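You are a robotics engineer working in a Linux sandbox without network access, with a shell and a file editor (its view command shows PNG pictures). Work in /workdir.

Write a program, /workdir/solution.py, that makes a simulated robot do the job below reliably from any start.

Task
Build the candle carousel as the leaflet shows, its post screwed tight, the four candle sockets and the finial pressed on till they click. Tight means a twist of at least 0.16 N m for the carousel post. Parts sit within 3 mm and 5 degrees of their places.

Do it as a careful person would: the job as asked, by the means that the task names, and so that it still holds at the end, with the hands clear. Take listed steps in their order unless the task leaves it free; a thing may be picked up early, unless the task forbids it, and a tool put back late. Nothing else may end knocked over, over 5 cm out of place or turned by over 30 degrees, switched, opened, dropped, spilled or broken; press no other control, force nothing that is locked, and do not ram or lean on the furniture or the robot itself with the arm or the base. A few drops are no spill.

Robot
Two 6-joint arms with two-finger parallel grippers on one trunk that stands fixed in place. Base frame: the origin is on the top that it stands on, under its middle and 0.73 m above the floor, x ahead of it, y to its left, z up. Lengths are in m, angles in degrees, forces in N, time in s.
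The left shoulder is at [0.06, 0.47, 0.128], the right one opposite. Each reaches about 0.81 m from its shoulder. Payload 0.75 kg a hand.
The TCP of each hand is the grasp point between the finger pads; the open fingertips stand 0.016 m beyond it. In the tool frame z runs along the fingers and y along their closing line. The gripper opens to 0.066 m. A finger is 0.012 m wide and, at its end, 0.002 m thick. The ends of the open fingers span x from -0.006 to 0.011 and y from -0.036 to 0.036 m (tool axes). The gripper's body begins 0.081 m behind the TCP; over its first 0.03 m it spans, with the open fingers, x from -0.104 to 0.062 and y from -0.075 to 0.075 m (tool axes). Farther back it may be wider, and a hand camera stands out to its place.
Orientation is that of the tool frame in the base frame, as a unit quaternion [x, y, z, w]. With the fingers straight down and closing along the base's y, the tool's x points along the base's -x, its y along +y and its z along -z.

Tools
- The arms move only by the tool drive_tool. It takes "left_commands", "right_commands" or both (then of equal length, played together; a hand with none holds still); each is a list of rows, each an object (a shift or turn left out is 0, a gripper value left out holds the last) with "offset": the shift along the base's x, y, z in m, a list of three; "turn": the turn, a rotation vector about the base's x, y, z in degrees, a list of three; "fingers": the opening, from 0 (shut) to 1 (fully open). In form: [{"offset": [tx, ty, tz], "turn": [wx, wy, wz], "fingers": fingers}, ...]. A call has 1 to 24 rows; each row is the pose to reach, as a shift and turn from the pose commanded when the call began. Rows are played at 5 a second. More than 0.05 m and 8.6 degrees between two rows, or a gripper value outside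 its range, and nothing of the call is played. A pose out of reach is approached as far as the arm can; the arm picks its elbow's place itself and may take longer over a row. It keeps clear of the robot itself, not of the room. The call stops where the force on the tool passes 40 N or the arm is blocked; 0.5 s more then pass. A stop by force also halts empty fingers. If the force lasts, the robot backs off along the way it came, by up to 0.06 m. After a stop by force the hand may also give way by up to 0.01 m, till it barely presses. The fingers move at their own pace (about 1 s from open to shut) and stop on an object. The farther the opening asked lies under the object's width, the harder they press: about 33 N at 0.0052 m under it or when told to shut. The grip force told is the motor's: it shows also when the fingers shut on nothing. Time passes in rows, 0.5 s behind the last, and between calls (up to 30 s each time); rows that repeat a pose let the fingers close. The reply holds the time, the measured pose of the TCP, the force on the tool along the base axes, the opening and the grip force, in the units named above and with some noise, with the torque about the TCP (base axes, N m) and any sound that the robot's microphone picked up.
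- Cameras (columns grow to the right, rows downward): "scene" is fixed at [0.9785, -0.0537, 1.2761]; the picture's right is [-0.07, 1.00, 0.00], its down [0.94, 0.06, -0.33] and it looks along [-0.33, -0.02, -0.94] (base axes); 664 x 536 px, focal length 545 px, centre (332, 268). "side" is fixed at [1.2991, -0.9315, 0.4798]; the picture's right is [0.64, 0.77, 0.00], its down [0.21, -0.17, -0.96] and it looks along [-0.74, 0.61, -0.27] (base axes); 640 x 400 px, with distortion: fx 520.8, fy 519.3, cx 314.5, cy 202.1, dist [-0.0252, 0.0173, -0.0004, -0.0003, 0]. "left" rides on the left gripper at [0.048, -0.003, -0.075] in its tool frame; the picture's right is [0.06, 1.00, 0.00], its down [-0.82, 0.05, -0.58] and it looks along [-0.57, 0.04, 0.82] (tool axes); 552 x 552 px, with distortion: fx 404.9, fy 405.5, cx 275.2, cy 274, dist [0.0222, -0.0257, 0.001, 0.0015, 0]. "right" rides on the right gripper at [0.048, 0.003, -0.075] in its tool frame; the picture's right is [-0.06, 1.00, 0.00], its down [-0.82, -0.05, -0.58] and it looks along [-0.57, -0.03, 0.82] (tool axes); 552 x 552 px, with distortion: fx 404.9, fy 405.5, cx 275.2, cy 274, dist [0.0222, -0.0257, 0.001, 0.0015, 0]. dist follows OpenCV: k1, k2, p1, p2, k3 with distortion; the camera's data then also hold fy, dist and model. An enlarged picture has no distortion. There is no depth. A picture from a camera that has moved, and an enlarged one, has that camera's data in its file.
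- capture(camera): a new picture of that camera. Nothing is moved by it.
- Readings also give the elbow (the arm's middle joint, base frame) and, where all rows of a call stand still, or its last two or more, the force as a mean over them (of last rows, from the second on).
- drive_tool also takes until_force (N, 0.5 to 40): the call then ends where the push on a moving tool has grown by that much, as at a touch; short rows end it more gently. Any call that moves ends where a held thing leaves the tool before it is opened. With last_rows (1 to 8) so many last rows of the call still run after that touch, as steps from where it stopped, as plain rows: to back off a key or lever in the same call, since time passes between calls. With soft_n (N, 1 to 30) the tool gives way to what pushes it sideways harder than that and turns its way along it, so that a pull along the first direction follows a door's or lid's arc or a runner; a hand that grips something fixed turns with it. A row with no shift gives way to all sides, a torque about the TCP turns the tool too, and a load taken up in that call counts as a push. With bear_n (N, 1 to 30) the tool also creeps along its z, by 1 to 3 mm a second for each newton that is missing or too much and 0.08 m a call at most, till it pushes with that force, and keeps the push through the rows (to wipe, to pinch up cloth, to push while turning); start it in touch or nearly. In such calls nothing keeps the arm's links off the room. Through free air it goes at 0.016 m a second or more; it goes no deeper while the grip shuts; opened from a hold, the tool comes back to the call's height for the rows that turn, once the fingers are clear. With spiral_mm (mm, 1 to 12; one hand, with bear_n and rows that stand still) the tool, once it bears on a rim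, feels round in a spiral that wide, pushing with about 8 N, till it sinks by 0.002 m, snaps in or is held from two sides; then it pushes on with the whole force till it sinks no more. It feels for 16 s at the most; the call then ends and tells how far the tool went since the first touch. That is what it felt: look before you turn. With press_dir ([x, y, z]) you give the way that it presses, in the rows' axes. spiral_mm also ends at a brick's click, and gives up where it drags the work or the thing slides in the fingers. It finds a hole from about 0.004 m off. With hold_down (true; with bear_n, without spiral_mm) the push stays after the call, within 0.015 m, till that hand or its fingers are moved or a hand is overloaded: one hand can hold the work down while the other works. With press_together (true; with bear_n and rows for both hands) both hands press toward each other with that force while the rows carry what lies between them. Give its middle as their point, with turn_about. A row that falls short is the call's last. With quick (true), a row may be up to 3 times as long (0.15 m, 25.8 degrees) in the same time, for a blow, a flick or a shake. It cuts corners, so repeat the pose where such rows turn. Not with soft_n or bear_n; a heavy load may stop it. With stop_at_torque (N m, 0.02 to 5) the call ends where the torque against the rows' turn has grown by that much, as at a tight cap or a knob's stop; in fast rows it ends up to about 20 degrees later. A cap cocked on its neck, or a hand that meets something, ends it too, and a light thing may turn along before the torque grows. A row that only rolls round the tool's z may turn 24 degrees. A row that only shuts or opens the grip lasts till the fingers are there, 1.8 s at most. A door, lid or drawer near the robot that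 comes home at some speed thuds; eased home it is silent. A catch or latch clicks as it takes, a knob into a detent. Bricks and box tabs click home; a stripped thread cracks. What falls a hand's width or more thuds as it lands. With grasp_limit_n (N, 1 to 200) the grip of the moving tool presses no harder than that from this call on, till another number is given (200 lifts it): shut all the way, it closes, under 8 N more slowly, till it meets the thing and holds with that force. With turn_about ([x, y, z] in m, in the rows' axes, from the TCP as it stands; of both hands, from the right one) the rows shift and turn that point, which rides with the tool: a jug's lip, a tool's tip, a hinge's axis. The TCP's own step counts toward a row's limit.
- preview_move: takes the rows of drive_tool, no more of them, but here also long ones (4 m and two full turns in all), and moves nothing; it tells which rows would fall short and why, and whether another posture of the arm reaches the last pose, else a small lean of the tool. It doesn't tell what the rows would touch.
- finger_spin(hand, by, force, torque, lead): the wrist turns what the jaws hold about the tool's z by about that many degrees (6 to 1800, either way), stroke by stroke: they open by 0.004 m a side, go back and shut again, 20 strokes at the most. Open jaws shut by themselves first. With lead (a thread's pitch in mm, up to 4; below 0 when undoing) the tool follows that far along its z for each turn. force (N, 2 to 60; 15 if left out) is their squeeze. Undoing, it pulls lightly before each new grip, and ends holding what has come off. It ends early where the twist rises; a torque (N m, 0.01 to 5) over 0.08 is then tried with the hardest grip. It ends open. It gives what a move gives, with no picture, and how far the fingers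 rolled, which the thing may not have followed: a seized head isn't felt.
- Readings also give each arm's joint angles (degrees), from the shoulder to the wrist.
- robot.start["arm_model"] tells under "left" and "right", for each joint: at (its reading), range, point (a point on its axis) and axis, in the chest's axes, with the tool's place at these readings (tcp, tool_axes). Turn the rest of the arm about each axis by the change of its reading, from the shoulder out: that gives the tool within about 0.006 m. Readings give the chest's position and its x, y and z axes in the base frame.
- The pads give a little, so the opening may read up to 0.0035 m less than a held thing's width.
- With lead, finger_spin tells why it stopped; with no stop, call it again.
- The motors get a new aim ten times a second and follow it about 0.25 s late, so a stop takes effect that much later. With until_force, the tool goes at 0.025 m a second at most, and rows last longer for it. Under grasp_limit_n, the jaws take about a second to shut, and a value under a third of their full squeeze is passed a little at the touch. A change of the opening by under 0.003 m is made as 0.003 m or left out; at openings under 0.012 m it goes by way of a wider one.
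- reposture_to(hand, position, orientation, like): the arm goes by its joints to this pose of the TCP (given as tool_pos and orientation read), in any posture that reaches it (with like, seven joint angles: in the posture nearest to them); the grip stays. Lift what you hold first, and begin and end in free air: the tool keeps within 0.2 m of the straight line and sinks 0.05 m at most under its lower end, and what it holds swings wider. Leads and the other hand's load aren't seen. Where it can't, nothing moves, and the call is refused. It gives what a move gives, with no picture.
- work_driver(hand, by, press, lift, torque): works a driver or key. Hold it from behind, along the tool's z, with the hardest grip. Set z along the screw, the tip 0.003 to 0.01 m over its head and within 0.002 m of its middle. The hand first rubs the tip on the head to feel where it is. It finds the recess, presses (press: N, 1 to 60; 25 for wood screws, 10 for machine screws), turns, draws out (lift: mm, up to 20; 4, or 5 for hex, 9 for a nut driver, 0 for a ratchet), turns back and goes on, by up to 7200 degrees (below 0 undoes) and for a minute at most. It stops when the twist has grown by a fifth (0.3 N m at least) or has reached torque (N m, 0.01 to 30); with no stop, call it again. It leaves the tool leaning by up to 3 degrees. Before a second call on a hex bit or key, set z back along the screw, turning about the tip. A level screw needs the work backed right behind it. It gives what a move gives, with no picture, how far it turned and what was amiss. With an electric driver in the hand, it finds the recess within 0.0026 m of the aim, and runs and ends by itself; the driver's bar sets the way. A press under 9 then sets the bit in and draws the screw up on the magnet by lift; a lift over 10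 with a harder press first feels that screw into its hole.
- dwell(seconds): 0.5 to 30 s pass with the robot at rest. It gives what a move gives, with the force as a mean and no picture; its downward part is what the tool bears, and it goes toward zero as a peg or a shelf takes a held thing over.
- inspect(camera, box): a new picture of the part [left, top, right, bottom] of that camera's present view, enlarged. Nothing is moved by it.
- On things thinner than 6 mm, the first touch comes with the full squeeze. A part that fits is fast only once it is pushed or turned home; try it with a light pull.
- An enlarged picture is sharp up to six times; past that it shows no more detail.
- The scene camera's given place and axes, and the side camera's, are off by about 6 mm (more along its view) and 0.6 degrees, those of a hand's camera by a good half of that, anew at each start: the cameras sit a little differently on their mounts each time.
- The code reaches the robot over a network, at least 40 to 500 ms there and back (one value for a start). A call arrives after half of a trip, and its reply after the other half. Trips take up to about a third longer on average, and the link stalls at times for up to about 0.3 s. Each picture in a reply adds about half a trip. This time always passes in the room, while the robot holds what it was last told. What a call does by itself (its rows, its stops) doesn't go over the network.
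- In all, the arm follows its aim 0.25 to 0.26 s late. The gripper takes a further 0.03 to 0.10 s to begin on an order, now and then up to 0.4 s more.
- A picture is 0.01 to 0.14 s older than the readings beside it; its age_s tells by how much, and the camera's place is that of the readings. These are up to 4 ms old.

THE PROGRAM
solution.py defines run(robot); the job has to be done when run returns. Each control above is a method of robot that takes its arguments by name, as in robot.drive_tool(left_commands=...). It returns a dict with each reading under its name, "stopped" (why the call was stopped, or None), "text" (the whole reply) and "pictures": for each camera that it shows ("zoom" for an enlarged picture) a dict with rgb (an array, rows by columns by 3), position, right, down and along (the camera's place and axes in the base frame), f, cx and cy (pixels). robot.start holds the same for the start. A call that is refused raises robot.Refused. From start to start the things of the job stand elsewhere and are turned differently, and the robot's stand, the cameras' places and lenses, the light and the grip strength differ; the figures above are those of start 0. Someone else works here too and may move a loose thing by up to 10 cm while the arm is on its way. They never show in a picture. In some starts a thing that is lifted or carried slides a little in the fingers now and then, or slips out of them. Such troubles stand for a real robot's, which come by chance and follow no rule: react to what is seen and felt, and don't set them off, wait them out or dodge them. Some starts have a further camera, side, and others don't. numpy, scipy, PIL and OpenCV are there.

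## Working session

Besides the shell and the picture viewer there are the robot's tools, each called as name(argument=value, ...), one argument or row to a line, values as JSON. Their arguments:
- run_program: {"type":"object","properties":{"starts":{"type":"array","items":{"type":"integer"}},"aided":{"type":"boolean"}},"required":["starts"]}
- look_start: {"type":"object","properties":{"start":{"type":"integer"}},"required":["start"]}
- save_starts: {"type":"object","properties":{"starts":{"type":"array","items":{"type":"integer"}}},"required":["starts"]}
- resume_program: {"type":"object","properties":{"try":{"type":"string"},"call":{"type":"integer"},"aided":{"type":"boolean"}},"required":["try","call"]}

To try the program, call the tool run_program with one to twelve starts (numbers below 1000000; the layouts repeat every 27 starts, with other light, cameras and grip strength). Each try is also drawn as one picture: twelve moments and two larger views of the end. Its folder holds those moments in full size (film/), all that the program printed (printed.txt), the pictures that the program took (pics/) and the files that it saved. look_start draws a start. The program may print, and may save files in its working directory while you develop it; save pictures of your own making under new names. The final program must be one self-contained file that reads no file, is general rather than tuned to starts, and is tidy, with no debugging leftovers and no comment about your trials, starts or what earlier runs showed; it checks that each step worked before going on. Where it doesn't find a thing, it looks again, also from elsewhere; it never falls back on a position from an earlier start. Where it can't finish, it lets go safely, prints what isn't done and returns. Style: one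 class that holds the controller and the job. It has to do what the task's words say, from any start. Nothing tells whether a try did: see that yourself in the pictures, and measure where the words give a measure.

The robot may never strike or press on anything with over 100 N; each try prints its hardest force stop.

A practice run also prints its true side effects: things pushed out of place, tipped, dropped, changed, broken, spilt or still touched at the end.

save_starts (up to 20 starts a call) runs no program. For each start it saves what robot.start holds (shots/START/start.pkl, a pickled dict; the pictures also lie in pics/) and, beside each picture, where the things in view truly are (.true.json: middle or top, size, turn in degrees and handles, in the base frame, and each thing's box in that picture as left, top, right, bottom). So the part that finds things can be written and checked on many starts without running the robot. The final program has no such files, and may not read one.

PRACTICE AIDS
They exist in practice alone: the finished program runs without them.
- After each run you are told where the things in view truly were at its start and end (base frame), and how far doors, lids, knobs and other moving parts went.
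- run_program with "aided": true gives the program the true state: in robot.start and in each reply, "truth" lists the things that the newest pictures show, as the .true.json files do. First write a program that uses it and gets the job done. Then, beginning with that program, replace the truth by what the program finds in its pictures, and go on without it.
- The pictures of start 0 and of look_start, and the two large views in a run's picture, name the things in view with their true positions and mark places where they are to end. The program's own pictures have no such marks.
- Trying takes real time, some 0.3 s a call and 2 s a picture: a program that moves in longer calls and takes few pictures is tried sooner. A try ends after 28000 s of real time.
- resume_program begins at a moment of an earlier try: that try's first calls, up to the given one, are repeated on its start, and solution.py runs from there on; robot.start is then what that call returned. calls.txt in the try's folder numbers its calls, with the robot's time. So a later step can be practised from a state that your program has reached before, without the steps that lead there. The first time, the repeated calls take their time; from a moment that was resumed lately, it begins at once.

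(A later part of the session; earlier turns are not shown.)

```bash
cd /workdir/dev; cat p8.py
```

```text
    # ------------------------------------------------------------------------ handling

    def pick(self, hold):
        """Takes up a part; gives the arm that holds it."""
        arm, part = self.take_turn(hold.side), hold.body
        width = part.shape.grip[1]
        planned = inverse(part.pose) @ hold.tool
        self.set_fingers(arm, width + GAPE)
        self.travel(arm, posture(arm.side, backed_off(hold.tool, STAND_OFF)))
        view = self.measure(arm, {part: doubt(6, 4, 4, 4)}, 0.012, scene=False)[0]
        if part.match < 0.55:
            self.loose.remove(part)
            self.loose += spot([view], [part.shape], self.ground, self.bodies())
            raise Setback(f"the {part.shape.name} is not where it was")
        self.move(arm, backed_off(part.pose @ planned, 0.022))
        self.measure(arm, {part: doubt(1, 1, 1, 3)}, scene=False)
        self.move(arm, part.pose @ planned, 0.8 * MM, 0.006)
        self.set_fingers(arm, 0.0)
        if not -6 * MM < arm.opening - width < 3 * MM:
            raise Setback(f"the fingers missed the {part.shape.name}")
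        arm.held, arm.grip = part, frame(about_z(bearing(planned[:3, 1]) - np.pi / 2)) @ hold.grip
        self.move(arm, shifted(arm.tool, UP * LIFT), 4 * MM, 0.006)
        self.check_grip(arm)
        return arm

    def check_grip(self, arm):
        """Finds how the held part sits in the fingers: it may have slid, or swung about their closing line."""
        part = arm.held
        around = np.vstack([apply(part.pose, part.shape.cloud[::5]) + offset for offset in ring(0.015, 0.0, 4)])
        found = find_held(self.hand_view(arm), self.scene_view(around), part, arm.tool, self.bodies())
        if arm.opening < EMPTY or found.match < 0.4:
            raise Setback(f"the {part.shape.name} slipped")
        arm.grip, part.match = inverse(found.pose) @ arm.tool, found.match
        self.update(arm)

    def hold_at(self, arm, goal):
        """The best way for an arm to have its part at a goal with the grip that it has, or None."""
        room = make_room([*self.bodies(), goal], self.ground)
        return best_hold(arm.side, arm.grip, goal, goal.shape.grip[1] + GAPE, goal.depth + HOVER, room)

    def tool_for(self, arm, pose, near):
        """The tool's pose, turned like another one, that puts the held part on a pose whatever its spin."""
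        part = near @ inverse(arm.grip)
        return frame(swing(part[:3, 2], pose[:3, 2]) @ part[:3, :3], pose[:3, 3]) @ arm.grip

    def bring(self, arm, goal):
        """Carries the held part to just above a goal; gives the tool's pose at the goal."""
        for _ in range(3):
            hold, grip = self.hold_at(arm, goal), arm.grip
            if hold is None:
                break
            above = posture(arm.side, shifted(hold.tool, UP * (goal.depth + HOVER)))
            self.travel(arm, lifted(arm.side, above, hold.tool[2, 3] + goal.depth + 0.025))
            self.check_grip(arm)
            if norm(difference(arm.grip, grip) / doubt(3, 3, 4, 90)) < 1.5:
                tool = self.tool_for(arm, goal.pose, hold.tool)
                self.move(arm, shifted(tool, UP * (goal.depth + 0.008)))
                return tool
        raise Setback(f"the {goal.shape.name} cannot be put there as it is held")

    def release(self, arm):
        self.relax(arm)
        self.set_fingers(arm, arm.held.shape.grip[1] + GAPE)
        arm.held = None
        self.move(arm, backed_off(arm.tool, STAND_OFF), 5 * MM, 0.006)

    def set_down(self, arm, stop):
        self.lower(arm, shifted(self.bring(arm, stop), -UP * 2 * MM))
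        part = arm.held
        self.release(arm)
        self.measure(arm, {part: HELD}, 0.006, scene=False)

    def put_aside(self, arm):
        """Lifts the held part clear of whatever it is on, and sets it down on a free place."""
        part, room = arm.held, make_room(self.bodies(), self.ground)
        rise = next((rise for rise in np.arange(0, 0.17, 0.01)
                     if slack(room, [Body(part.shape, shifted(part.pose, UP * rise))]) > 5 * MM), 0.0)
        self.move(arm, shifted(arm.tool, UP * rise), 4 * MM, 0.006)
        for lying in (False, True)[:len(part.shape.tilts)]:
            holds = list(filter(None, (self.hold_at(arm, stop) for stop in find_stops(part.shape, room, lying))))
            if holds:
                self.set_down(arm, min(holds, key=lambda hold: hold.cost).body)
                return
        raise Setback(f"the {part.shape.name} cannot be set down as it is held")

    def let_go(self, arm):
        """Lowers the held part, just as it hangs, onto the nearest free place."""
        part = arm.held
        places = find_spots(make_room(self.bodies(), self.ground))
        place = min(places, key=lambda place: norm(place - SHOULDERS[arm.side]))
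        tool = shifted(arm.tool, place - np.r_[middle_of(part)[:2], apply(part.pose, part.shape.cloud)[:, 2].min()])
        above = backward(arm.side, shifted(tool, UP * 0.04))
        if above is not None:
            self.travel(arm, above)
        self.lower(arm, shifted(arm.tool, -UP * (arm.tool[2, 3] - tool[2, 3])), 5 * MM)
        self.release(arm)

    def clear_hands(self):
        """Lets go of everything and takes both arms out of the way."""
        for arm in self.arms.values():
            if arm.held and arm.opening < EMPTY:
                self.loose.remove(arm.held)
                arm.held = None
            if arm.held:
                arm.failures += 1
                if arm.failures < 3:
                    self.put_aside(arm)
                else:
                    self.let_go(arm)
            elif arm.shut and arm.opening > EMPTY:
                self.relax(arm)
                self.set_fingers(arm, arm.opening + GAPE)
            arm.failures = 0
            if self.ground:
                self.withdraw(arm)
        for arm in self.arms.values():
            self.park(arm)

    # ------------------------------------------------------------------------ the steps of the leaflet

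    def choose(self, shape):
        """The hold to pick up a loose part of a shape with, and the seat or the stop to take it to."""
        seats = [seat for seat in self.seats if seat.shape is shape and not seat.filled]
        parts = [part for part in self.loose if part.shape is shape]
        room = make_room(self.bodies(), self.ground)
        for seat in seats:
            way = [seat, Body(shape, shifted(seat.pose, UP * seat.depth))]
            seat.blockers = {part for part in self.loose if slack(make_room([part], self.ground), way) < 1 * MM}
            rest = [body for body in room.bodies if body not in seat.blockers]
            seat.holds = all_holds(seat, seat.depth + HOVER, make_room([*rest, seat], self.ground))
        for part in parts:
            part.holds = all_holds(part, LIFT, room, skews=(0, -15, 15, -30, 30))
            part.goals = [seat for seat in seats if seat.blockers <= {part}]
        plans = [(np.inf, None, None)] + [best_carry(part, seat) for part in parts for seat in part.goals]
        for lying in (False, True)[:len(shape.tilts)]:
            if min(plan[0] for plan in plans) > REGRASP * (1 + lying):
                plans += [plan_carry(part, part.goals, room, lying) for part in parts if part.holds and part.goals]
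        _, hold, goal = min(plans, key=lambda plan: plan[0])
        if hold is None:
            raise Setback(f"no {shape.name} can be reached and brought to its place")
        return hold, goal

    def anchor(self, seat):
        """The body by whose outline a seat is found."""
        return seat.host if seat.host.shape is TURNTABLE else self.base

    def line_up(self, arm, seat, near, aside):
        """Steers the held part to just over its seat by what the cameras show; gives the tool's pose at the seat."""
        anchor = self.anchor(seat)
        doubts = {anchor: STEADY if anchor is self.base else doubt(0.5, 0.3, 0.3, 4), arm.held: HELD}
        for look in range(5):
            self.measure(arm, doubts, 0.0 if look else 0.004)
            if anchor.match < 0.45:
                raise Setback(f"the {anchor.shape.name} is not where it was")
            if arm.held.match < 0.58:
                self.check_grip(arm)
            tool = self.tool_for(arm, shifted(seat.pose, aside), near)
            above = shifted(tool, UP * (seat.depth + 3 * MM))
            error = difference(above, arm.tool)
            self.move(arm, above, 0.6 * MM)
            if look and norm(error * [1, 1, 0.3, 0.02, 0.02, 0.02]) < 1.5 * MM:
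                break
        return tool

    def insert(self, arm, seat):
        """Puts the held part on its seat, as far as it goes without force; where it catches, the aim is varied."""
        part, near, clicks = arm.held, self.bring(arm, seat), self.clicks
        sight = about_z(bearing(seat.pose[:3, 3] - (near @ arm.mount)[:3, 3]))
        for ahead, across in ((0, 0), (1.4, 0), (-1.4, 0), (0, 1.2), (0, -1.2), (2.8, 0), (-2.8, 0)):
            tool = self.line_up(arm, seat, near, sight @ (ahead, across, 0) * MM)
            self.lower(arm, tool)
            short = arm.tool[2, 3] - tool[2, 3]
            self.measure(arm, {self.anchor(seat): STEADY, part: HELD}, 0.003)
            sideways, height, _ = misplacement(seat, part.pose)
            if sideways < 3 * MM and max(height, short) < min(0.83 * seat.depth, 7 * MM):
                break
            self.move(arm, shifted(arm.tool, UP * (seat.depth + 5 * MM - height)), pace=0.006)
        else:
            raise Setback(f"the {seat.shape.name} does not go onto its seat")
        self.release(arm)
        self.loose.remove(part)
        seat.pose, seat.filled = part.pose, True
        seat.fast, seat.presses = seat.shape in PRESSING and self.clicks > clicks, 0
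        self.inspect_seat(arm, seat)
        seat.done = seat.shape not in (*PRESSING, POST)

    def inspect_seat(self, arm, seat):
        """Measures a part on its seat.  One that sits wrong counts as loose again, unless it is fast."""
        anchor, expected, fastens = self.anchor(seat), seat.offset, seat.shape in (*PRESSING, POST)
        self.measure(arm, {anchor: STEADY, seat: doubt(1.5, 2, 3, 10)}, 0.004)
        sideways, height, tilt = misplacement(seat, seat.pose)
        sunk = height < 0.9 * seat.depth if fastens else height < 2.5 * MM and tilt < 4.5 * DEG
        if min(anchor.match, seat.match) < 0.45:
            seat.offset = expected
            if fastens:
                raise Setback(f"the {seat.shape.name} is not seen on its seat")
        elif seat.fast or (sunk and sideways < 2.5 * MM):
            return
        self.loose.append(Body(seat.shape, seat.pose))
        self.vacate(seat)
        raise Setback(f"the {seat.shape.name} does not sit right")

    def vacate(self, seat):
        seat.offset, seat.filled, seat.fast, seat.done = seat.home, False, False, False
        for guest in self.seats:
            if guest.host is seat:
                self.vacate(guest)

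    def press(self, seat):
        """Presses a part home till it clicks and stands straight, with a fingertip on its shoulder at either side."""
        height, width, point = PRESSING[seat.shape]
        home = Body(seat.shape, seat.home, seat.host)
        room = make_room([body for body in self.bodies() if body is not seat], self.ground)
        holds = [best_hold(side, grasp(height, lean, point), home, width + GAPE, 0.035, room)
                 for side in SHOULDERS for lean in range(10, 55, 5)]
        hold = min(filter(None, holds), key=lambda hold: hold.cost, default=None)
        if hold is None:
            raise Setback(f"the {seat.shape.name} cannot be reached to press it")
        arm, planned, clicks = self.take_turn(hold.side), inverse(home.pose) @ hold.tool, self.clicks
        self.set_fingers(arm, width + GAPE)
        self.travel(arm, posture(arm.side, shifted(hold.tool, UP * 0.035)))
        self.inspect_seat(arm, seat)
        self.move(arm, shifted(home.pose @ planned, UP * 0.02), 1 * MM)
        self.measure(arm, {self.base: STEADY, seat: HELD}, scene=False)
        tool = home.pose @ planned
        self.move(arm, shifted(tool, UP * 0.01), 0.7 * MM)
        self.set_fingers(arm, width)
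        self.lower(arm, tool)
        if not seat.fast and self.clicks == clicks:
            self.bear_down(arm, tool, range(3, min(25 + 4 * seat.presses, 31), 2))
        seat.fast, seat.presses = seat.fast or self.clicks > clicks, seat.presses + 1
        self.bear_down(arm, tool, (10, 10, 4))
        self.set_fingers(arm, width + GAPE)
        self.move(arm, shifted(tool, UP * 0.03), 4 * MM, 0.006)
        self.inspect_seat(arm, seat)
        _, height, tilt = misplacement(seat, seat.pose)
        seat.fast = height < (2 * MM if seat.fast else 0.5 * MM)
        if not seat.fast:
            raise Setback(f"the {seat.shape.name} has not clicked home")
        if tilt < 3 * DEG or seat.presses > 4:
            seat.offset, seat.done = seat.home, True

    def take_post(self, post, grips, opening, enough):
        """Puts one open hand round the post and the other one firmly on the base; gives the first one's sweep."""
        hub = frame(position=post.pose[:3, 3])
        sweeps = find_sweeps(hub, grips, opening, make_room(self.bodies(), self.ground), enough)
        for sweep in sorted(sweeps, key=lambda sweep: -sweep.merit):
            if brace := best_brace(sweep, self.base, self.bodies(), self.ground):
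                break
        else:
            raise Setback("the post cannot be reached to turn it")
        arm, helper = self.take_turn(sweep.side), self.arms[brace.side]
        tool = frame(about_z(sweep.start)) @ sweep.grip
        self.set_fingers(arm, opening)
        self.travel(arm, posture(arm.side, backed_off(hub @ tool, 0.03)))
        self.inspect_seat(arm, post)
        self.move(arm, backed_off(shifted(tool, post.pose[:3, 3]), 0.008))
        self.set_fingers(helper, 0.0)
        self.travel(helper, posture(helper.side, shifted(brace.tool, UP * 0.02)))
        self.move(helper, brace.tool)
        self.lower(helper, shifted(brace.tool, -UP * 0.009))
        self.bear_down(helper, helper.tool, (5, 10, 15))
        return sweep

    def orbit(self, arm, hub, grip, start, end, push):
        """Swings the hand round the axis of a hub; gives the torque about that axis that the wrist ends with."""
        angles = np.linspace(start, end, int(abs(end - start) / (4 * DEG)) + 2)
        self.follow(arm, [posture(arm.side, hub @ frame(about_z(angle)) @ grip) for angle in angles], 0.01, push)
        return arm.torques[5] / arm.tool[2, 2]

    def stroke(self, post, sweep, stages):
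        """Turns the post by one swing of the hand; gives the twist at each stage, less the wrist's friction."""
        arm = self.arms[sweep.side]
        self.measure(arm, {self.base: STEADY, post: doubt(0.5, 1, 0.5, 0.01)}, scene=False)
        hub, marks = frame(position=post.pose[:3, 3]), np.linspace(sweep.start, sweep.end, stages + 1)
        self.move(arm, hub @ frame(about_z(sweep.start)) @ sweep.grip, 0.8 * MM)
        self.set_fingers(arm, 0.0)
        if not 0 < sweep.opening - arm.opening < 15 * MM:
            raise Setback("the fingers missed the post")
        forth = [self.orbit(arm, hub, sweep.grip, *span, 2.0 / stages ** 2) for span in zip(marks, marks[1:])]
        self.relax(arm)
        self.set_fingers(arm, sweep.opening)
        back = [self.orbit(arm, hub, sweep.grip, *span, 0.0) for span in zip(marks[::-1], marks[-2::-1])]
        return list(np.add(forth, np.mean(back)))

    def screw(self, post):
        """Runs the post down its thread by the shaft, till the fingers slip on it."""
        sweep = self.take_post(post, [grasp(45 * MM, lean) for lean in (30, 35, 40, 45)], 18 * MM, 135 * DEG)
        turns_left = 1.5
        for _ in range(40):
            self.stroke(post, sweep, 1)
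            down = misplacement(post, post.pose)[1] < PITCH
            turns_left = turns_left - (sweep.start - sweep.end) / (2 * np.pi) if down else 1.5
            if turns_left < 0:
                post.offset, post.fast = post.home, True
                return
        raise Setback("the post does not go down its thread")

    def tighten(self, post):
        """Twists the post by its wide foot till the wrist feels that it is tight."""
        sweep = self.take_post(post, [grasp(8.5 * MM, lean) for lean in (-42, -44)], 34 * MM, 45 * DEG)
        twists = []
        for _ in range(12):
            twists += self.stroke(post, sweep, 3)
            if len(twists) >= 12 and np.mean(twists[-9:]) >= TIGHT:
                break
        self.twist = np.mean(twists[-9:])
        post.offset, post.done = post.home, True
```

```bash
cd /workdir/dev; cat p7.py p9.py h0.py
```

```text
# ---------------------------------------------------------------------------- the robot

# A joint lags behind its command by a sag under its load and, against its motion, by a play due to friction.
# The lag is linear in 30 numbers that are learned on the way: see lag_terms.
STIFFNESS = np.array([120, 190, 220, 65, 60, 14.4])
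LAG = np.r_[np.zeros(12), -0.5 / STIFFNESS, np.array([0.15, 0.7, 0.45, 0.13, 0.17, 0.08, 0, 0.08, 0.02, 0, 0, 0]) * DEG]
LAG_SPREAD = np.r_[doubt(3, 8, 1, 1), np.full(6, 0.05 * DEG), 0.4 / STIFFNESS,
                   np.array([0.05, 0.3, 0.2, 0.04, 0.05, 0.03, 0, 0.04, 0.02, 0, 0, 0]) * DEG]
LAG_DRIFT = np.r_[np.zeros(6), np.full(6, 0.015 * DEG), np.zeros(18)]
SCATTER = doubt(0.5, 0.5, 0.13, 0.13)  # of the place where a move ends
EMPTY = 1.5 * MM  # fingers that shut farther than this hold nothing
PATIENCE = 10  # attempts in a row that may pass without finishing a part


def torques(slopes, lever, weight):
    """The joint torques of a weight that hangs on a lever from the tool."""
    return slopes.T @ np.r_[-weight * UP, np.cross(lever, -weight * UP)]


def lag_terms(side, joints, ways, push=0.0):
    """The terms of the joints' lag: the first command's offset, a bias, the sag, and the play with and without load."""
    upper, fore, _, tool = chain(side, joints)
    slopes = jacobian(side, joints)
    load = sum(torques(slopes, apply(link, centre) - tool[:3, 3], weight) * (np.arange(6) < count)
               for link, centre, weight, count in ((upper, (0.02, 0, 0.2), 8, 2), (fore, (0, 0, 0.17), 7.5, 3),
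                                                   (tool, (-0.012, 0, -0.11), 9, 6)))
    back = np.linalg.inv(slopes)
    borne = np.abs(load - torques(slopes, np.zeros(3), push))
    return np.c_[back[:, :3], back[:, 3:] @ tool[:3, :3], np.eye(6), np.diag(load),
                 np.diag(ways), np.diag(ways * borne)]


class Carousel:
    """Drives the two arms and builds the carousel."""

    def __init__(self, robot):
        self.robot = robot
        self.arms = {side: Record(side=side, offsets=np.zeros(6), trim=np.zeros(6), held=None, shut=False, failures=0,
                                  lag=LAG, lag_doubt=np.diag(LAG_SPREAD ** 2)) for side in SHOULDERS}
        self.clicks = 0
        self.note(robot.start)
        for side, arm in self.arms.items():
            arm.command = arm.reading
            arm.given_mount = arm.mount = inverse(arm.tool) @ camera_pose(robot.start["pictures"][side])
        self.given_eye = self.eye = camera_pose(robot.start["pictures"]["scene"])
        self.base, self.ground, self.calibrated = None, None, False
        self.leaflet, self.rack, self.loose, self.seats, self.unseen = [], [], [], [], []
        self.twist = 0.0

    def bodies(self):
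        """All that is known to be on the table."""
        held = [arm.held for arm in self.arms.values()]
        built = [self.base, *(seat for seat in self.seats if seat.filled)] if self.base else []
        return [body for body in (*self.leaflet, *self.rack, *built, *self.loose) if body not in held]

    def other(self, arm):
        return next(other for other in self.arms.values() if other is not arm)

    # ------------------------------------------------------------------------ moving

    def update(self, arm):
        """Works out where an arm and its load truly are."""
        arm.joints = arm.reading + arm.offsets + arm.trim
        arm.tool = forward(arm.side, arm.joints)
        arm.limbs = limbs(arm.side, arm.joints, arm.opening)
        if arm.held:
            arm.held.pose = arm.tool @ inverse(arm.grip)

    def note(self, reply):
        """Takes in the readings of a reply; the tool's pose refines the coarser joint angles."""
        self.clicks += any(sound in str(reply.get("heard")) for sound in ("snap", "click"))
        for side, arm in self.arms.items():
            joints = np.delete(reply[side + "_joint angles"], 2) * DEG * JOINT_SIGNS[side]
            tool = frame(Rotation.from_quat(reply[side + "_orientation"]).as_matrix(), reply[side + "_tool_pos"])
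            arm.reading = joints + joint_change(side, joints, tool, 0.3 * DEG)
            arm.opening = reply[side + "_gripper_width"]
            wrench = np.r_[reply[side + "_wrist_force"], reply[side + "_ft_torque"]]
            arm.torques = jacobian(side, arm.reading).T @ wrench
            self.update(arm)
        return reply

    def drive(self, arm, commands):
        """Plays a list of joint commands as rows; tells whether it came to their end."""
        poses = [forward(arm.side, arm.command)]
        for start, end in zip([arm.command, *commands], commands):
            poses += [forward(arm.side, joints) for joints in spaced(arm.side, [start, end], 0.045, 8 * DEG)[1:]]
        for first in range(0, len(poses) - 1, 24):
            changes = [difference(pose, poses[first]) for pose in poses[first + 1:first + 25]]
            rows = [{"offset": change[:3].tolist(), "turn": (change[3:] / DEG).tolist()} for change in changes]
            stopped = self.note(self.robot.drive_tool(**{arm.side + "_commands": rows}))["stopped"]
            if stopped:
                # A stop sets the command to the measured pose, and so does away with the first command's offset.
                kept = np.arange(len(LAG)) >= 6
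                arm.command, arm.lag = arm.reading, arm.lag * kept
                arm.lag_doubt = arm.lag_doubt * np.outer(kept, kept) + np.diag((LAG_SPREAD / 3) ** 2 * ~kept)
                if arm.held is None and "left the tool" in stopped:
                    return False
                raise Setback(f"the {arm.side} arm was {stopped}")
        arm.command = commands[-1]
        return True

    def follow(self, arm, postures, pace=0.03, push=0.0, free=True):
        """Leads the joints through postures, ahead by their lag, and pushes down with so many newtons."""
        path = spaced(arm.side, [arm.reading, *(joints - arm.offsets - arm.trim for joints in postures)], pace)
        strains = [torques(jacobian(arm.side, joints), forward(arm.side, joints)[:3, :3] @ PAD, push) / STIFFNESS
                   for joints in path]
        ways = np.clip((np.diff(path, axis=0) + (strains[-1] if len(path) == 2 else 0)) / (0.04 * DEG), -1, 1)
        commands = [joints + strain + lag_terms(arm.side, joints, way, push) @ arm.lag
                    for joints, strain, way in zip(path, strains, [ways[0], *ways])]
        rest = path[-1] + strains[-1] + lag_terms(arm.side, path[-1], np.zeros(6)) @ arm.lag
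        before = arm.reading
        if self.drive(arm, commands + [commands[-1], rest]) and free and not push:
            self.learn_lag(arm, path[-1], ways[-1] * (np.abs(ways[-1]) == 1) * (np.abs(path[-1] - before) > 0.1 * DEG))

    def learn_lag(self, arm, aim, ways):
        """Corrects the lag by how far the joints that moved ended from their aim (a Kalman filter)."""
        moved = ways != 0
        terms, back = lag_terms(arm.side, aim, ways)[moved], np.linalg.inv(jacobian(arm.side, aim))[moved]
        miss = (aim - arm.reading)[moved]
        arm.lag_doubt = arm.lag_doubt + np.diag(LAG_DRIFT ** 2)
        noise = back * SCATTER ** 2 @ back.T + np.eye(len(miss)) * (0.05 * DEG) ** 2
        expected = terms @ arm.lag_doubt @ terms.T + noise
        surprise = miss @ np.linalg.solve(expected, miss)
        gain = arm.lag_doubt @ terms.T @ np.linalg.inv(expected) / max(1.0, surprise / 20)
        arm.lag = arm.lag + gain @ miss
        arm.lag_doubt = arm.lag_doubt - gain @ terms @ arm.lag_doubt

    def move(self, arm, tool, tolerance=2 * MM, pace=0.012):
        """Takes the tool along a straight line to a pose, and corrects it till it is within a tolerance."""
        stalls = 0
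        for _ in range(7):
            miss, before = apart(tool, arm.tool), arm.tool
            if miss < tolerance:
                break
            self.follow(arm, straight(arm.side, arm.tool, tool), pace)
            stalls = stalls + 1 if miss > tolerance + 3 * MM and apart(arm.tool, before) < 0.3 * miss else 0
            if stalls == 3:
                self.relax(arm)
                raise Setback(f"the {arm.side} arm does not get to its aim")

    def lower(self, arm, tool, step=2.5 * MM):
        """Lowers the tool in steps along a line to a pose or onto what stops it."""
        stalls = 0
        while stalls < 2 and (left := arm.tool[2, 3] - tool[2, 3]) > 0.3 * MM:
            drop = min(step, max(left, 1.5 * MM))
            path = straight(arm.side, arm.tool, shifted(tool, UP * (left - drop)))
            self.follow(arm, path, push=1.5 * stalls, free=False)
            stalls = stalls + 1 if tool[2, 3] + left - arm.tool[2, 3] < 0.3 * drop else 0

    def bear_down(self, arm, tool, pushes):
        """Pushes down at a pose with one force after another, till something clicks."""
        clicks, fix = self.clicks, np.zeros(6)
        for push in pushes:
            if self.clicks == clicks:
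                self.follow(arm, [posture(arm.side, nudged(tool, fix))], push=push)
                fix[:2] = np.clip(fix + 0.6 * difference(tool, arm.tool), -4 * MM, 4 * MM)[:2]

    def relax(self, arm):
        """Takes the strain out of an arm where it stands."""
        self.drive(arm, [arm.reading + lag_terms(arm.side, arm.reading, np.zeros(6)) @ arm.lag])

    def set_fingers(self, arm, opening):
        row = {"fingers": min(1.0, opening / WIDEST)}
        arm.shut = not opening
        self.note(self.robot.drive_tool(**{arm.side + "_commands": [row, row]}))

    def slack_for(self, arm, least=FAR):
        """A function that tells how much room an arm and its load have in a posture."""
        room = make_room(self.bodies() + self.other(arm).limbs, self.ground)

        def slack_at(joints):
            load = [Body(arm.held.shape, forward(arm.side, joints) @ inverse(arm.grip))] if arm.held else []
            return slack(room, limbs(arm.side, joints, arm.opening) + load, least)
        return slack_at

    def travel(self, arm, joints):
        """Takes an arm to a posture, over whatever is in the way."""
        arm.trim = np.zeros(6)
        self.update(arm)
        wanted = 0.02 if self.calibrated else 0.05
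        self.follow(arm, find_route(arm.side, arm.joints, joints, self.slack_for(arm, wanted), wanted))

    def park(self, arm):
        way = np.sign(SHOULDERS[arm.side][1])
        joints = backward(arm.side, frame(pointing(way * 35 * DEG, 10 * DEG), (0.28, way * 0.62, 0.3)))
        if np.abs(joints - arm.joints).max() < 10 * DEG:
            return
        if self.ground is None:
            self.follow(arm, [lifted(arm.side, arm.joints, 0.33), joints])
        else:
            self.travel(arm, joints)

    def take_turn(self, side):
        """The arm of a side, with the other one out of its way."""
        self.park(self.other(self.arms[side]))
        return self.arms[side]

    def withdraw(self, arm):
        """Draws an empty hand out from among the things, backward or upward, whichever leaves more room."""
        slack_at, ways = self.slack_for(arm, 0.01), []
        if slack_at(arm.joints) >= 0.01:
            return
        for way in (-arm.tool[:3, 2], unit(UP - arm.tool[:3, 2]), UP):
            path = [backward(arm.side, shifted(arm.tool, way * STAND_OFF * share), 5 * DEG)
                    for share in (0.15, 0.4, 0.7, 1)]
            if all(joints is not None for joints in path):
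                ways.append((sum(map(slack_at, path)), path))
        if ways:
            self.follow(arm, max(ways, key=lambda way: way[0])[1], 0.006)

    # ------------------------------------------------------------------------ looking

    def hand_view(self, arm):
        picture = self.robot.capture(camera=arm.side)["pictures"][arm.side]
        view = make_view(picture, arm.tool @ arm.mount)
        view.hands = arm.limbs[:2] + self.other(arm).limbs
        return view

    def scene_view(self, points=None):
        """A picture from the scene camera, enlarged to take in some points if they are given."""
        if points is None:
            picture = self.robot.capture(camera="scene")["pictures"]["scene"]
        else:
            whole = make_view(self.robot.start["pictures"]["scene"], self.eye)
            pixels, size = project(whole, points), np.array(whole.image.shape[1::-1])
            span = size * min(1.0, max(1 / 6, *np.ptp(pixels, axis=0) / size))
            corner = ((pixels.min(0) + pixels.max(0) - span) / 2).clip(0, size - span)
            window = np.r_[corner, corner + span].round().astype(int).tolist()
            picture = self.robot.inspect(camera="scene", box=window)["pictures"]["zoom"]
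        view = make_view(picture, self.eye)
        view.hands = [body for arm in self.arms.values() for body in arm.limbs]
        return view

    def calibrate(self):
        """Finds the joints' offsets and the cameras' true places from pictures of the base."""
        first_guess = self.base.pose
        others = [body for body in self.bodies() if body is not self.base]

        def sight(sample, search):
            arm = self.arms.get(sample.side)
            sample.view.pose = forward(arm.side, sample.reading + arm.offsets) @ arm.mount if arm else self.eye
            sample.seen, sample.weights = sight_base(sample.view, self.base.pose, others, search)

        def solve():
            seen = [sample for sample in samples if sample.seen is not None]
            arms, self.eye, self.base.pose = solve_calibration(seen, first_guess, self.given_eye)
            for side, (offsets, mount) in arms.items():
                arm = self.arms[side]
                arm.offsets, arm.mount = offsets, nudged(arm.given_mount, mount)
                self.update(arm)

        samples = [Record(side=None, view=self.scene_view(apply(self.base.pose, BASE.cloud * 1.15)))]
        sight(samples[0], 0.01)
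        for side in SHOULDERS:
            arm = self.take_turn(side)
            for joints in lookouts(side, self.base.pose[:3, 3], self.slack_for(arm, 0.06), 9):
                self.travel(arm, joints)
                samples.append(Record(side=side, view=self.hand_view(arm), reading=arm.reading, mount=arm.given_mount))
                samples[-1].view.hands = []
                sight(samples[-1], 0.08)
                solve()
        for sample in samples:
            sight(sample, 0.0)
        solve()
        self.park(arm)
        check = Body(BASE, self.base.pose)
        fit([self.scene_view(apply(check.pose, BASE.cloud * 1.15))], [check], others, 0.01)
        if check.match < 0.5 or norm(check.pose[:3, 3] - self.base.pose[:3, 3]) > 2 * MM:
            raise Setback("the base moved while the cameras were calibrated on it")
        if any(sum(sample.side == side and sample.seen is not None for sample in samples) < 5 for side in SHOULDERS):
            raise Setback("a hand's camera saw too little of the base")
        self.calibrated, self.loose = True, []

    def measure(self, arm, doubts, search=0.0, scene=True):
< truncated lines 276-337 >
...r(arm, 0.06), 3):
                self.travel(arm, joints)
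                yield [self.hand_view(arm)]

    def shortage(self, shape, unseen=()):
        """How many more loose parts of a shape there should be than are known."""
        empty = sum(seat.shape is shape and (not seat.filled or seat in unseen) for seat in self.seats)
        return empty - sum(part.shape is shape for part in self.loose)

    def survey(self):
        """Checks all that is known against new pictures, and looks for whatever is missing."""
        whole = self.scene_view()
        if self.base is None:
            self.ground = map_ground(whole, [])
            self.leaflet = find_leaflet(whole, self.ground)
            found = (spot(views, [BASE], self.ground, self.bodies()) for views in self.searches(whole, [BASE]))
            self.base = next(itertools.chain.from_iterable(found), None)
            if self.base is None:
                raise Setback("the base is not in sight")
            self.seats = make_seats(self.base)
        close = self.track_base(whole)
        seated = [seat for seat in self.seats if seat.filled]
        self.ground = map_ground(whole, [body for body in (self.base, *seated) if body.shape.deck])
        self.leaflet = find_leaflet(whole, self.ground) or self.leaflet
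        self.unseen = absent(close, seated, self.bodies())
        doubtful = [seat for seat in self.unseen if not seat.done]
        for part in absent(whole, self.loose, self.bodies()):
            self.loose.remove(part)
        missing = [shape for shape in ORDER if self.shortage(shape, self.unseen) > 0]
        for views in self.searches(whole, missing) if missing else []:
            found = spot(views, missing, self.ground, self.bodies())
            for part in sorted(found, key=lambda part: -part.match - part.share):
                if self.shortage(part.shape, self.unseen if part.match > 0.65 else doubtful) > 0:
                    self.loose.append(part)
            missing = [shape for shape in missing if self.shortage(shape, doubtful) > 0]
            if not missing:
                break
        for seat in self.unseen:
            if self.shortage(seat.shape) < 0:
                self.vacate(seat)
        if not seated:
            self.rack = find_rack([part for part in self.loose if part.shape is CANDLE])

    # ------------------------------------------------------------------------ the job

    def advance(self, seat):
        """Takes the work on a seat one stage further."""
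        if not seat.filled:
            hold, seat = self.choose(seat.shape)
            arm = self.pick(hold)
            if seat.host is None:
                self.set_down(arm, seat)
                return
            self.insert(arm, seat)
        if seat.shape in PRESSING:
            self.press(seat)
        elif seat.shape is POST and seat.fast:
            self.tighten(seat)
        elif seat.shape is POST:
            self.screw(seat)

    def build(self):
        """Works through the leaflet till all is done or patience runs out, and leaves the hands clear."""
        most, attempts = 0, 0
        while attempts < PATIENCE + 3:
            attempts += 1
            try:
                self.clear_hands()
                if attempts > PATIENCE:
                    break
                self.survey()
                waiting = [seat for seat in self.seats if not seat.done]
                if not self.calibrated:
                    self.calibrate()
                elif waiting:
                    self.advance(min(waiting, key=lambda seat: (ORDER.index(seat.shape), not seat.filled)))
                else:
                    self.clear_hands()
                    break
            except (Setback, self.robot.Refused, ValueError, cv2.error) as setback:
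                print("Setback:", setback)
            if (done := sum(seat.done for seat in self.seats)) > most:
                most, attempts = done, 0
        self.report()

    def report(self):
        """Prints what is not done."""
        faults = [] if self.seats else ["base not found"]
        for seat in self.seats:
            if not seat.done:
                faults.append(f"{seat.shape.name} not {'fastened' if seat.filled else 'in place'}")
            elif seat in self.unseen:
                faults.append(f"{seat.shape.name} no longer seen in its place")
            elif seat.shape is POST and self.twist < TIGHT:
                faults.append(f"post not known to be tight, as the wrist felt only {self.twist:.2f} N m")
        listed = "; ".join(f"{count} x {fault}" for fault, count in Counter(faults).items())
        print(f"Not done: {listed}." if faults else "The carousel is built.")


# ---- development hooks
import pickle, time, os, argparse, traceback
np.set_printoptions(linewidth=200, suppress=True, precision=2)
E6 = np.repeat([MM, DEG], 3)
def truth_bodies(truth):
    out=[]
    for t in truth:
        n=t['name']; S=[s for k,s in (('base',BASE),('socket',SOCKET),('post',POST),('turntable',TURNTABLE),('figure',FIGURE),('wheel',WHEEL),('finial',FINIAL),('carousel candle',CANDLE)) if k in n]
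        if not S: continue
        S=S[0]; tilt=t.get('tilt',0)*DEG
        R=about_z((t['yaw']-90)*DEG)@about_y(tilt) if tilt>.2 else about_z(t['yaw']*DEG)
        out.append(Body(S,frame(R,np.array(t['centre'])-R[:,2]*(.0295 if S is CANDLE else S.height/2))))
    return out
SHAPES={s.name:s for s in [BASE,*ORDER]}
LIMBS=[*FINGERS,PALM,*LINKS]
class Spy:
    def __init__(s,r): s.r=r; s.start=r.start; s.Refused=r.Refused; s.n=0; s.last=r.start; s.pics=[]
    def __getattr__(s,k):
        def call(**kw):
            s.n+=1; r=getattr(s.r,k)(**kw)
            if r.get('pictures'): s.pics.append(r); s.pic=r
            else: s.last=r
            return r
        return call
class Pk(pickle.Pickler):
    def persistent_id(s,o):
        if isinstance(o,Record):
            for k,v in SHAPES.items():
                if o is v: return k
            for k,v in enumerate(LIMBS):
                if o is v: return k
    def reducer_override(s,o):
        if type(o) is Record: return (SimpleNamespace,(),dict(vars(o)))
        if type(o) is Body: return (argparse.Namespace,(),dict(vars(o)))
        return NotImplemented
class Un(pickle.Unpickler):
    def persistent_load(s,k): return SHAPES[k] if isinstance(k,str) else LIMBS[k]
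    def find_class(s,m,n): return Record if n=='SimpleNamespace' else (lambda: Body.__new__(Body)) if n=='Namespace' else super().find_class(m,n)
def dump(o,f):
    with open(f,'wb') as h: Pk(h).dump(o)
def load(f):
    with open(f,'rb') as h: return Un(h).load()
def slim(v): return v
class Dev(Carousel):
    """logs, checkpoints and comparison with the truth"""
    def __init__(s,robot,state=None,stop=None):
        s.k=0; s.t0=time.time()
        if state:
            vars(s).update(load(state)); s.robot=Spy(robot); s.robot.start=s.start0; s.robot.n=s.n0
            if 'fixtures' in vars(s): s.leaflet,s.rack,s.unseen,s.loose,s.twist=s.fixtures[:1],[],[],[],.2; s.leaflet[0].shape.deck=False; [vars(b.shape).update(deck=False) for a in s.arms.values() for b in a.limbs]; s.ground.tops=s.ground.height; del s.fixtures
            for q,w in zip(s.seats,make_seats(s.base)):
                if q.offset is q.home or not q.filled: q.offset=w.home
                q.home,q.depth=w.home,w.depth; q.fast=getattr(q,'fast',q.done and q.shape in(SOCKET,POST))
        else: super().__init__(Spy(robot))
        s.stop=stop; s.t0=time.time()
    def log(s,*a):
        with open('log.txt','a') as f: print('[%d %ds]'%(s.robot.n,time.time()-s.t0),*a,file=f)
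    def save(s,name):
        d={k:v for k,v in vars(s).items() if k not in('robot','samples','follow','stop')}; d['start0']=s.robot.start; d['n0']=s.robot.n
        d['start0']={**s.robot.start,'pictures':{'scene':s.robot.start['pictures']['scene']}}
        if s.ground: d['ground']=Record(**{**vars(s.ground),'height':s.ground.height.astype(np.float32),'tops':s.ground.tops.astype(np.float32)})
        dump(d,name+'.pkl')
    def truths(s,n):
        return [t for r in s.robot.pics[n:] for t in r.get('truth',[])]
    def versus(s,b,truth):
        T=[t for t in truth_bodies(truth) if t.shape is b.shape]
        if not T: return ''
        t=min(T,key=lambda t:norm(middle_of(t)-middle_of(b))); d=(middle_of(b)-middle_of(t))/MM
        y=''
        if b.shape.period: y=' y%.0f'%(((bearing(b.pose[:3,0])-bearing(t.pose[:3,0]))/b.shape.period+.5)%1*b.shape.period/DEG-b.shape.period/DEG/2)
        return ' vs(%.1f %.1f %.1f t%.0f/%.0f%s)'%(*d,angle_between(b.pose[:3,2],UP)/DEG,angle_between(t.pose[:3,2],UP)/DEG,y)
    def measure(s,arm,doubts,search=0.0,scene=True):
        bodies=list(doubts); before=[b.pose for b in bodies]; t0=arm.tool; n=len(s.robot.pics)
        views=super().measure(arm,doubts,search,scene); s.k+=1; truth=s.truths(n); s.robot.pics=[]
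        dump(dict(views=[slim(v) for v in views],bodies=[Body(b.shape,b.pose) for b in bodies],before=before,t0=t0,others=[Body(b.shape,b.pose) for b in s.bodies() if b not in bodies and b.shape in SHAPES.values()],truth=truth),'m%03d.pkl'%s.k)
        f=lambda d:'%.1fmm %.1fd'%(norm(d[:3])/MM,norm(d[3:])/DEG)
        s.log('  m%d'%s.k,'tool',f(difference(arm.tool,t0)),*['| %s %s m%.2f%s'%(b.shape.name[:4],f(difference(b.pose,p)),b.match,s.versus(b,truth)) for b,p in zip(bodies,before)])
        return views
    def check_grip(s,arm):
        g=arm.grip; n=len(s.robot.pics); super().check_grip(arm); d=difference(inverse(arm.grip),inverse(g))
        s.log('  grip',(d/E6).round(1),'w%.1f G%.0f m%.2f'%(arm.opening/MM,s.robot.last[arm.side+'_grasp_force'],arm.held.match),s.versus(arm.held,s.truths(n)))
    def survey(s):
        if s.stop and s.stop(s): raise KeyboardInterrupt
        s.save('c%d'%s.robot.n); s.log('SURVEY c%d'%s.robot.n,'done',sum(q.done for q in s.seats))
        old=list(s.loose); n=len(s.robot.pics); b0=s.base and s.base.pose
        try: super().survey()
        except Setback as e: s.log('SETBACK in survey',e); raise
        except Exception: s.log(traceback.format_exc()); raise
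        T=s.robot.pics[n].get('truth',[]); d=difference(s.base.pose,b0) if b0 is not None else np.zeros(6)
        s.log('  base %.1fmm %.1fd m%.2f'%(norm(d[:3])/MM,norm(d[3:])/DEG,s.base.match),s.versus(s.base,T),'pics',len(s.robot.pics)-n,'lost',[b.shape.name[:4] for b in old if b not in s.loose],'unseen',[b.shape.name[:4] for b in s.unseen],'short',[k.name[:4] for k in ORDER if s.shortage(k)>0],*['+%s m%.2f%s'%(b.shape.name[:4],b.match,s.versus(b,T)) for b in s.loose if b not in old and s.calibrated])
        s.robot.pics=[]
    def choose(s,shape):
        h,g=super().choose(shape); s.log('CHOOSE',shape.name,h.side,'lean%.0f'%(angle_between(h.grip[:3,2],-UP)/DEG*np.sign(h.grip[0,2])),'c%.1f'%h.cost,(h.body.pose[:3,3]/MM).round(),'' if standing(h.body) else 'LYING','->','seat' if g.host else 'stop',(g.pose[:3,3]/MM).round(),'' if standing(g) else 'LYING'); return h,g
    def follow(s,arm,postures,*a,**k):
        super().follow(arm,postures,*a,**k)
        if getattr(s,'seq',None) is not None: s.seq.append(((postures[-1]-arm.joints)/DEG).round(2).tolist()+[round(apart(forward(arm.side,postures[-1]),arm.tool)/MM,1)])
    def move(s,arm,tool,tolerance=2*MM,pace=0.012):
        s.seq=[]
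        try: super().move(arm,tool,tolerance,pace)
        finally:
            q,s.seq=s.seq,None
            if len(q)>=3 and q[2][-1]>tolerance/MM+1.5: s.log('  SLOW',arm.side,(arm.joints/DEG).round(),*q)
    def lower(s,arm,tool,*a):
        n=s.robot.n; super().lower(arm,tool,*a); s.log('  lowered',s.robot.n-n,'calls',(difference(arm.tool,tool)/E6).round(1))
    def bear_down(s,arm,tool,p):
        n=s.robot.n; super().bear_down(arm,tool,p); s.log('  bore','lean%.0f'%(angle_between(tool[:3,2],-UP)/DEG),'w%.1f'%(arm.opening/MM),list(p)[s.robot.n-n-1],'N',(difference(arm.tool,tool)/E6).round(1),'clicks',s.clicks,s.robot.last[arm.side+'_wrist_force'])
    def inspect_seat(s,arm,seat):
        super().inspect_seat(arm,seat); s.log('  sits',(np.array(misplacement(seat,seat.pose))/[MM,MM,DEG]).round(1))
    def take_post(s,*a):
        w=super().take_post(*a); s.log('SWEEP',w.side,'%.0f..%.0f'%(w.start/DEG,w.end/DEG)); return w
    def stroke(s,post,w,n):
        r=super().stroke(post,w,n); s.log('  stroke',np.array(r),'h%.1f'%(misplacement(post,post.pose)[1]/MM),[t['yaw'] for t in s.robot.pic.get('truth',[]) if t['name'][9:] in('base','post')]); return r
    def note(s,r):
        if r.get('stopped') or r.get('heard'): s.log('  !!',r.get('stopped'),r.get('heard'))
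        return super().note(r)
    def advance(s,q):
        try: return super().advance(q)
        except (Setback,s.robot.Refused) as e: s.log('SETBACK',e); raise
        except Exception: s.log(traceback.format_exc()); raise
    def clear_hands(s):
        try: return super().clear_hands()
        except (Setback,s.robot.Refused) as e: s.log('SETBACK in clear',e); raise
        except Exception: s.log(traceback.format_exc()); raise
    def calibrate(s):
        try: return super().calibrate()
        except (Setback,s.robot.Refused) as e: s.log('SETBACK in calibrate',e); raise
        except Exception: s.log(traceback.format_exc()); raise
    def go(s):
        s.t0=time.time()
        try:
            import io,contextlib
            buf=io.StringIO()
            with contextlib.redirect_stdout(buf): s.build()
            print(buf.getvalue().count('Setback'),'setbacks;',buf.getvalue().splitlines()[-1][:200])
        except KeyboardInterrupt: s.save('c%d'%s.robot.n)
        except Exception: s.log(traceback.format_exc()); print(traceback.format_exc()[-900:])
        try: s.final()
        except Exception: print(traceback.format_exc()[-300:])
        import resource; print('rss',resource.getrusage(0).ru_maxrss//1024,'calls',s.robot.n,'done',sum(q.done for q in s.seats),'%ds'%(time.time()-s.t0))
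    def final(s):
        s.scene_view(); T=s.robot.pic.get('truth')
        if not T: return
        B=truth_bodies(T); t=[b for b in B if b.shape is BASE][0]; tl={round(x['centre'][0]*1e3+x['centre'][2]*1e6):x.get('tilt',0) for x in T}
        def near(a,b,p): return b+((a-b+p/2)%p-p/2)
        s.base.pose=frame(about_z(near(bearing(t.pose[:3,0]),bearing(s.base.pose[:3,0]),BASE.period)),t.pose[:3,3]); out=[]
        for q in s.seats:
            if not q.filled: continue
            y=bearing(q.pose[:3,0]); q.offset=q.home; C=[b for b in B if b.shape is q.shape]
            if not C: out.append(q.shape.name[:2]+'?'); continue
            b=min(C,key=lambda b:norm(middle_of(b)-middle_of(q))); k=min(T,key=lambda x:norm(np.array(x['centre'])-middle_of(b)))
            if q.shape is TURNTABLE: q.pose=frame(about_z(near(bearing(b.pose[:3,0]),y,q.shape.period)),q.pose[:3,3])
            out.append('%s%.0f/%.0f'%(q.shape.name[:2],norm(middle_of(b)-middle_of(q))/MM,k.get('tilt',0)))
        s.log('FINAL',*out,'twist %.2f'%s.twist); print('FINAL',*out,'twist %.2f'%s.twist)
```

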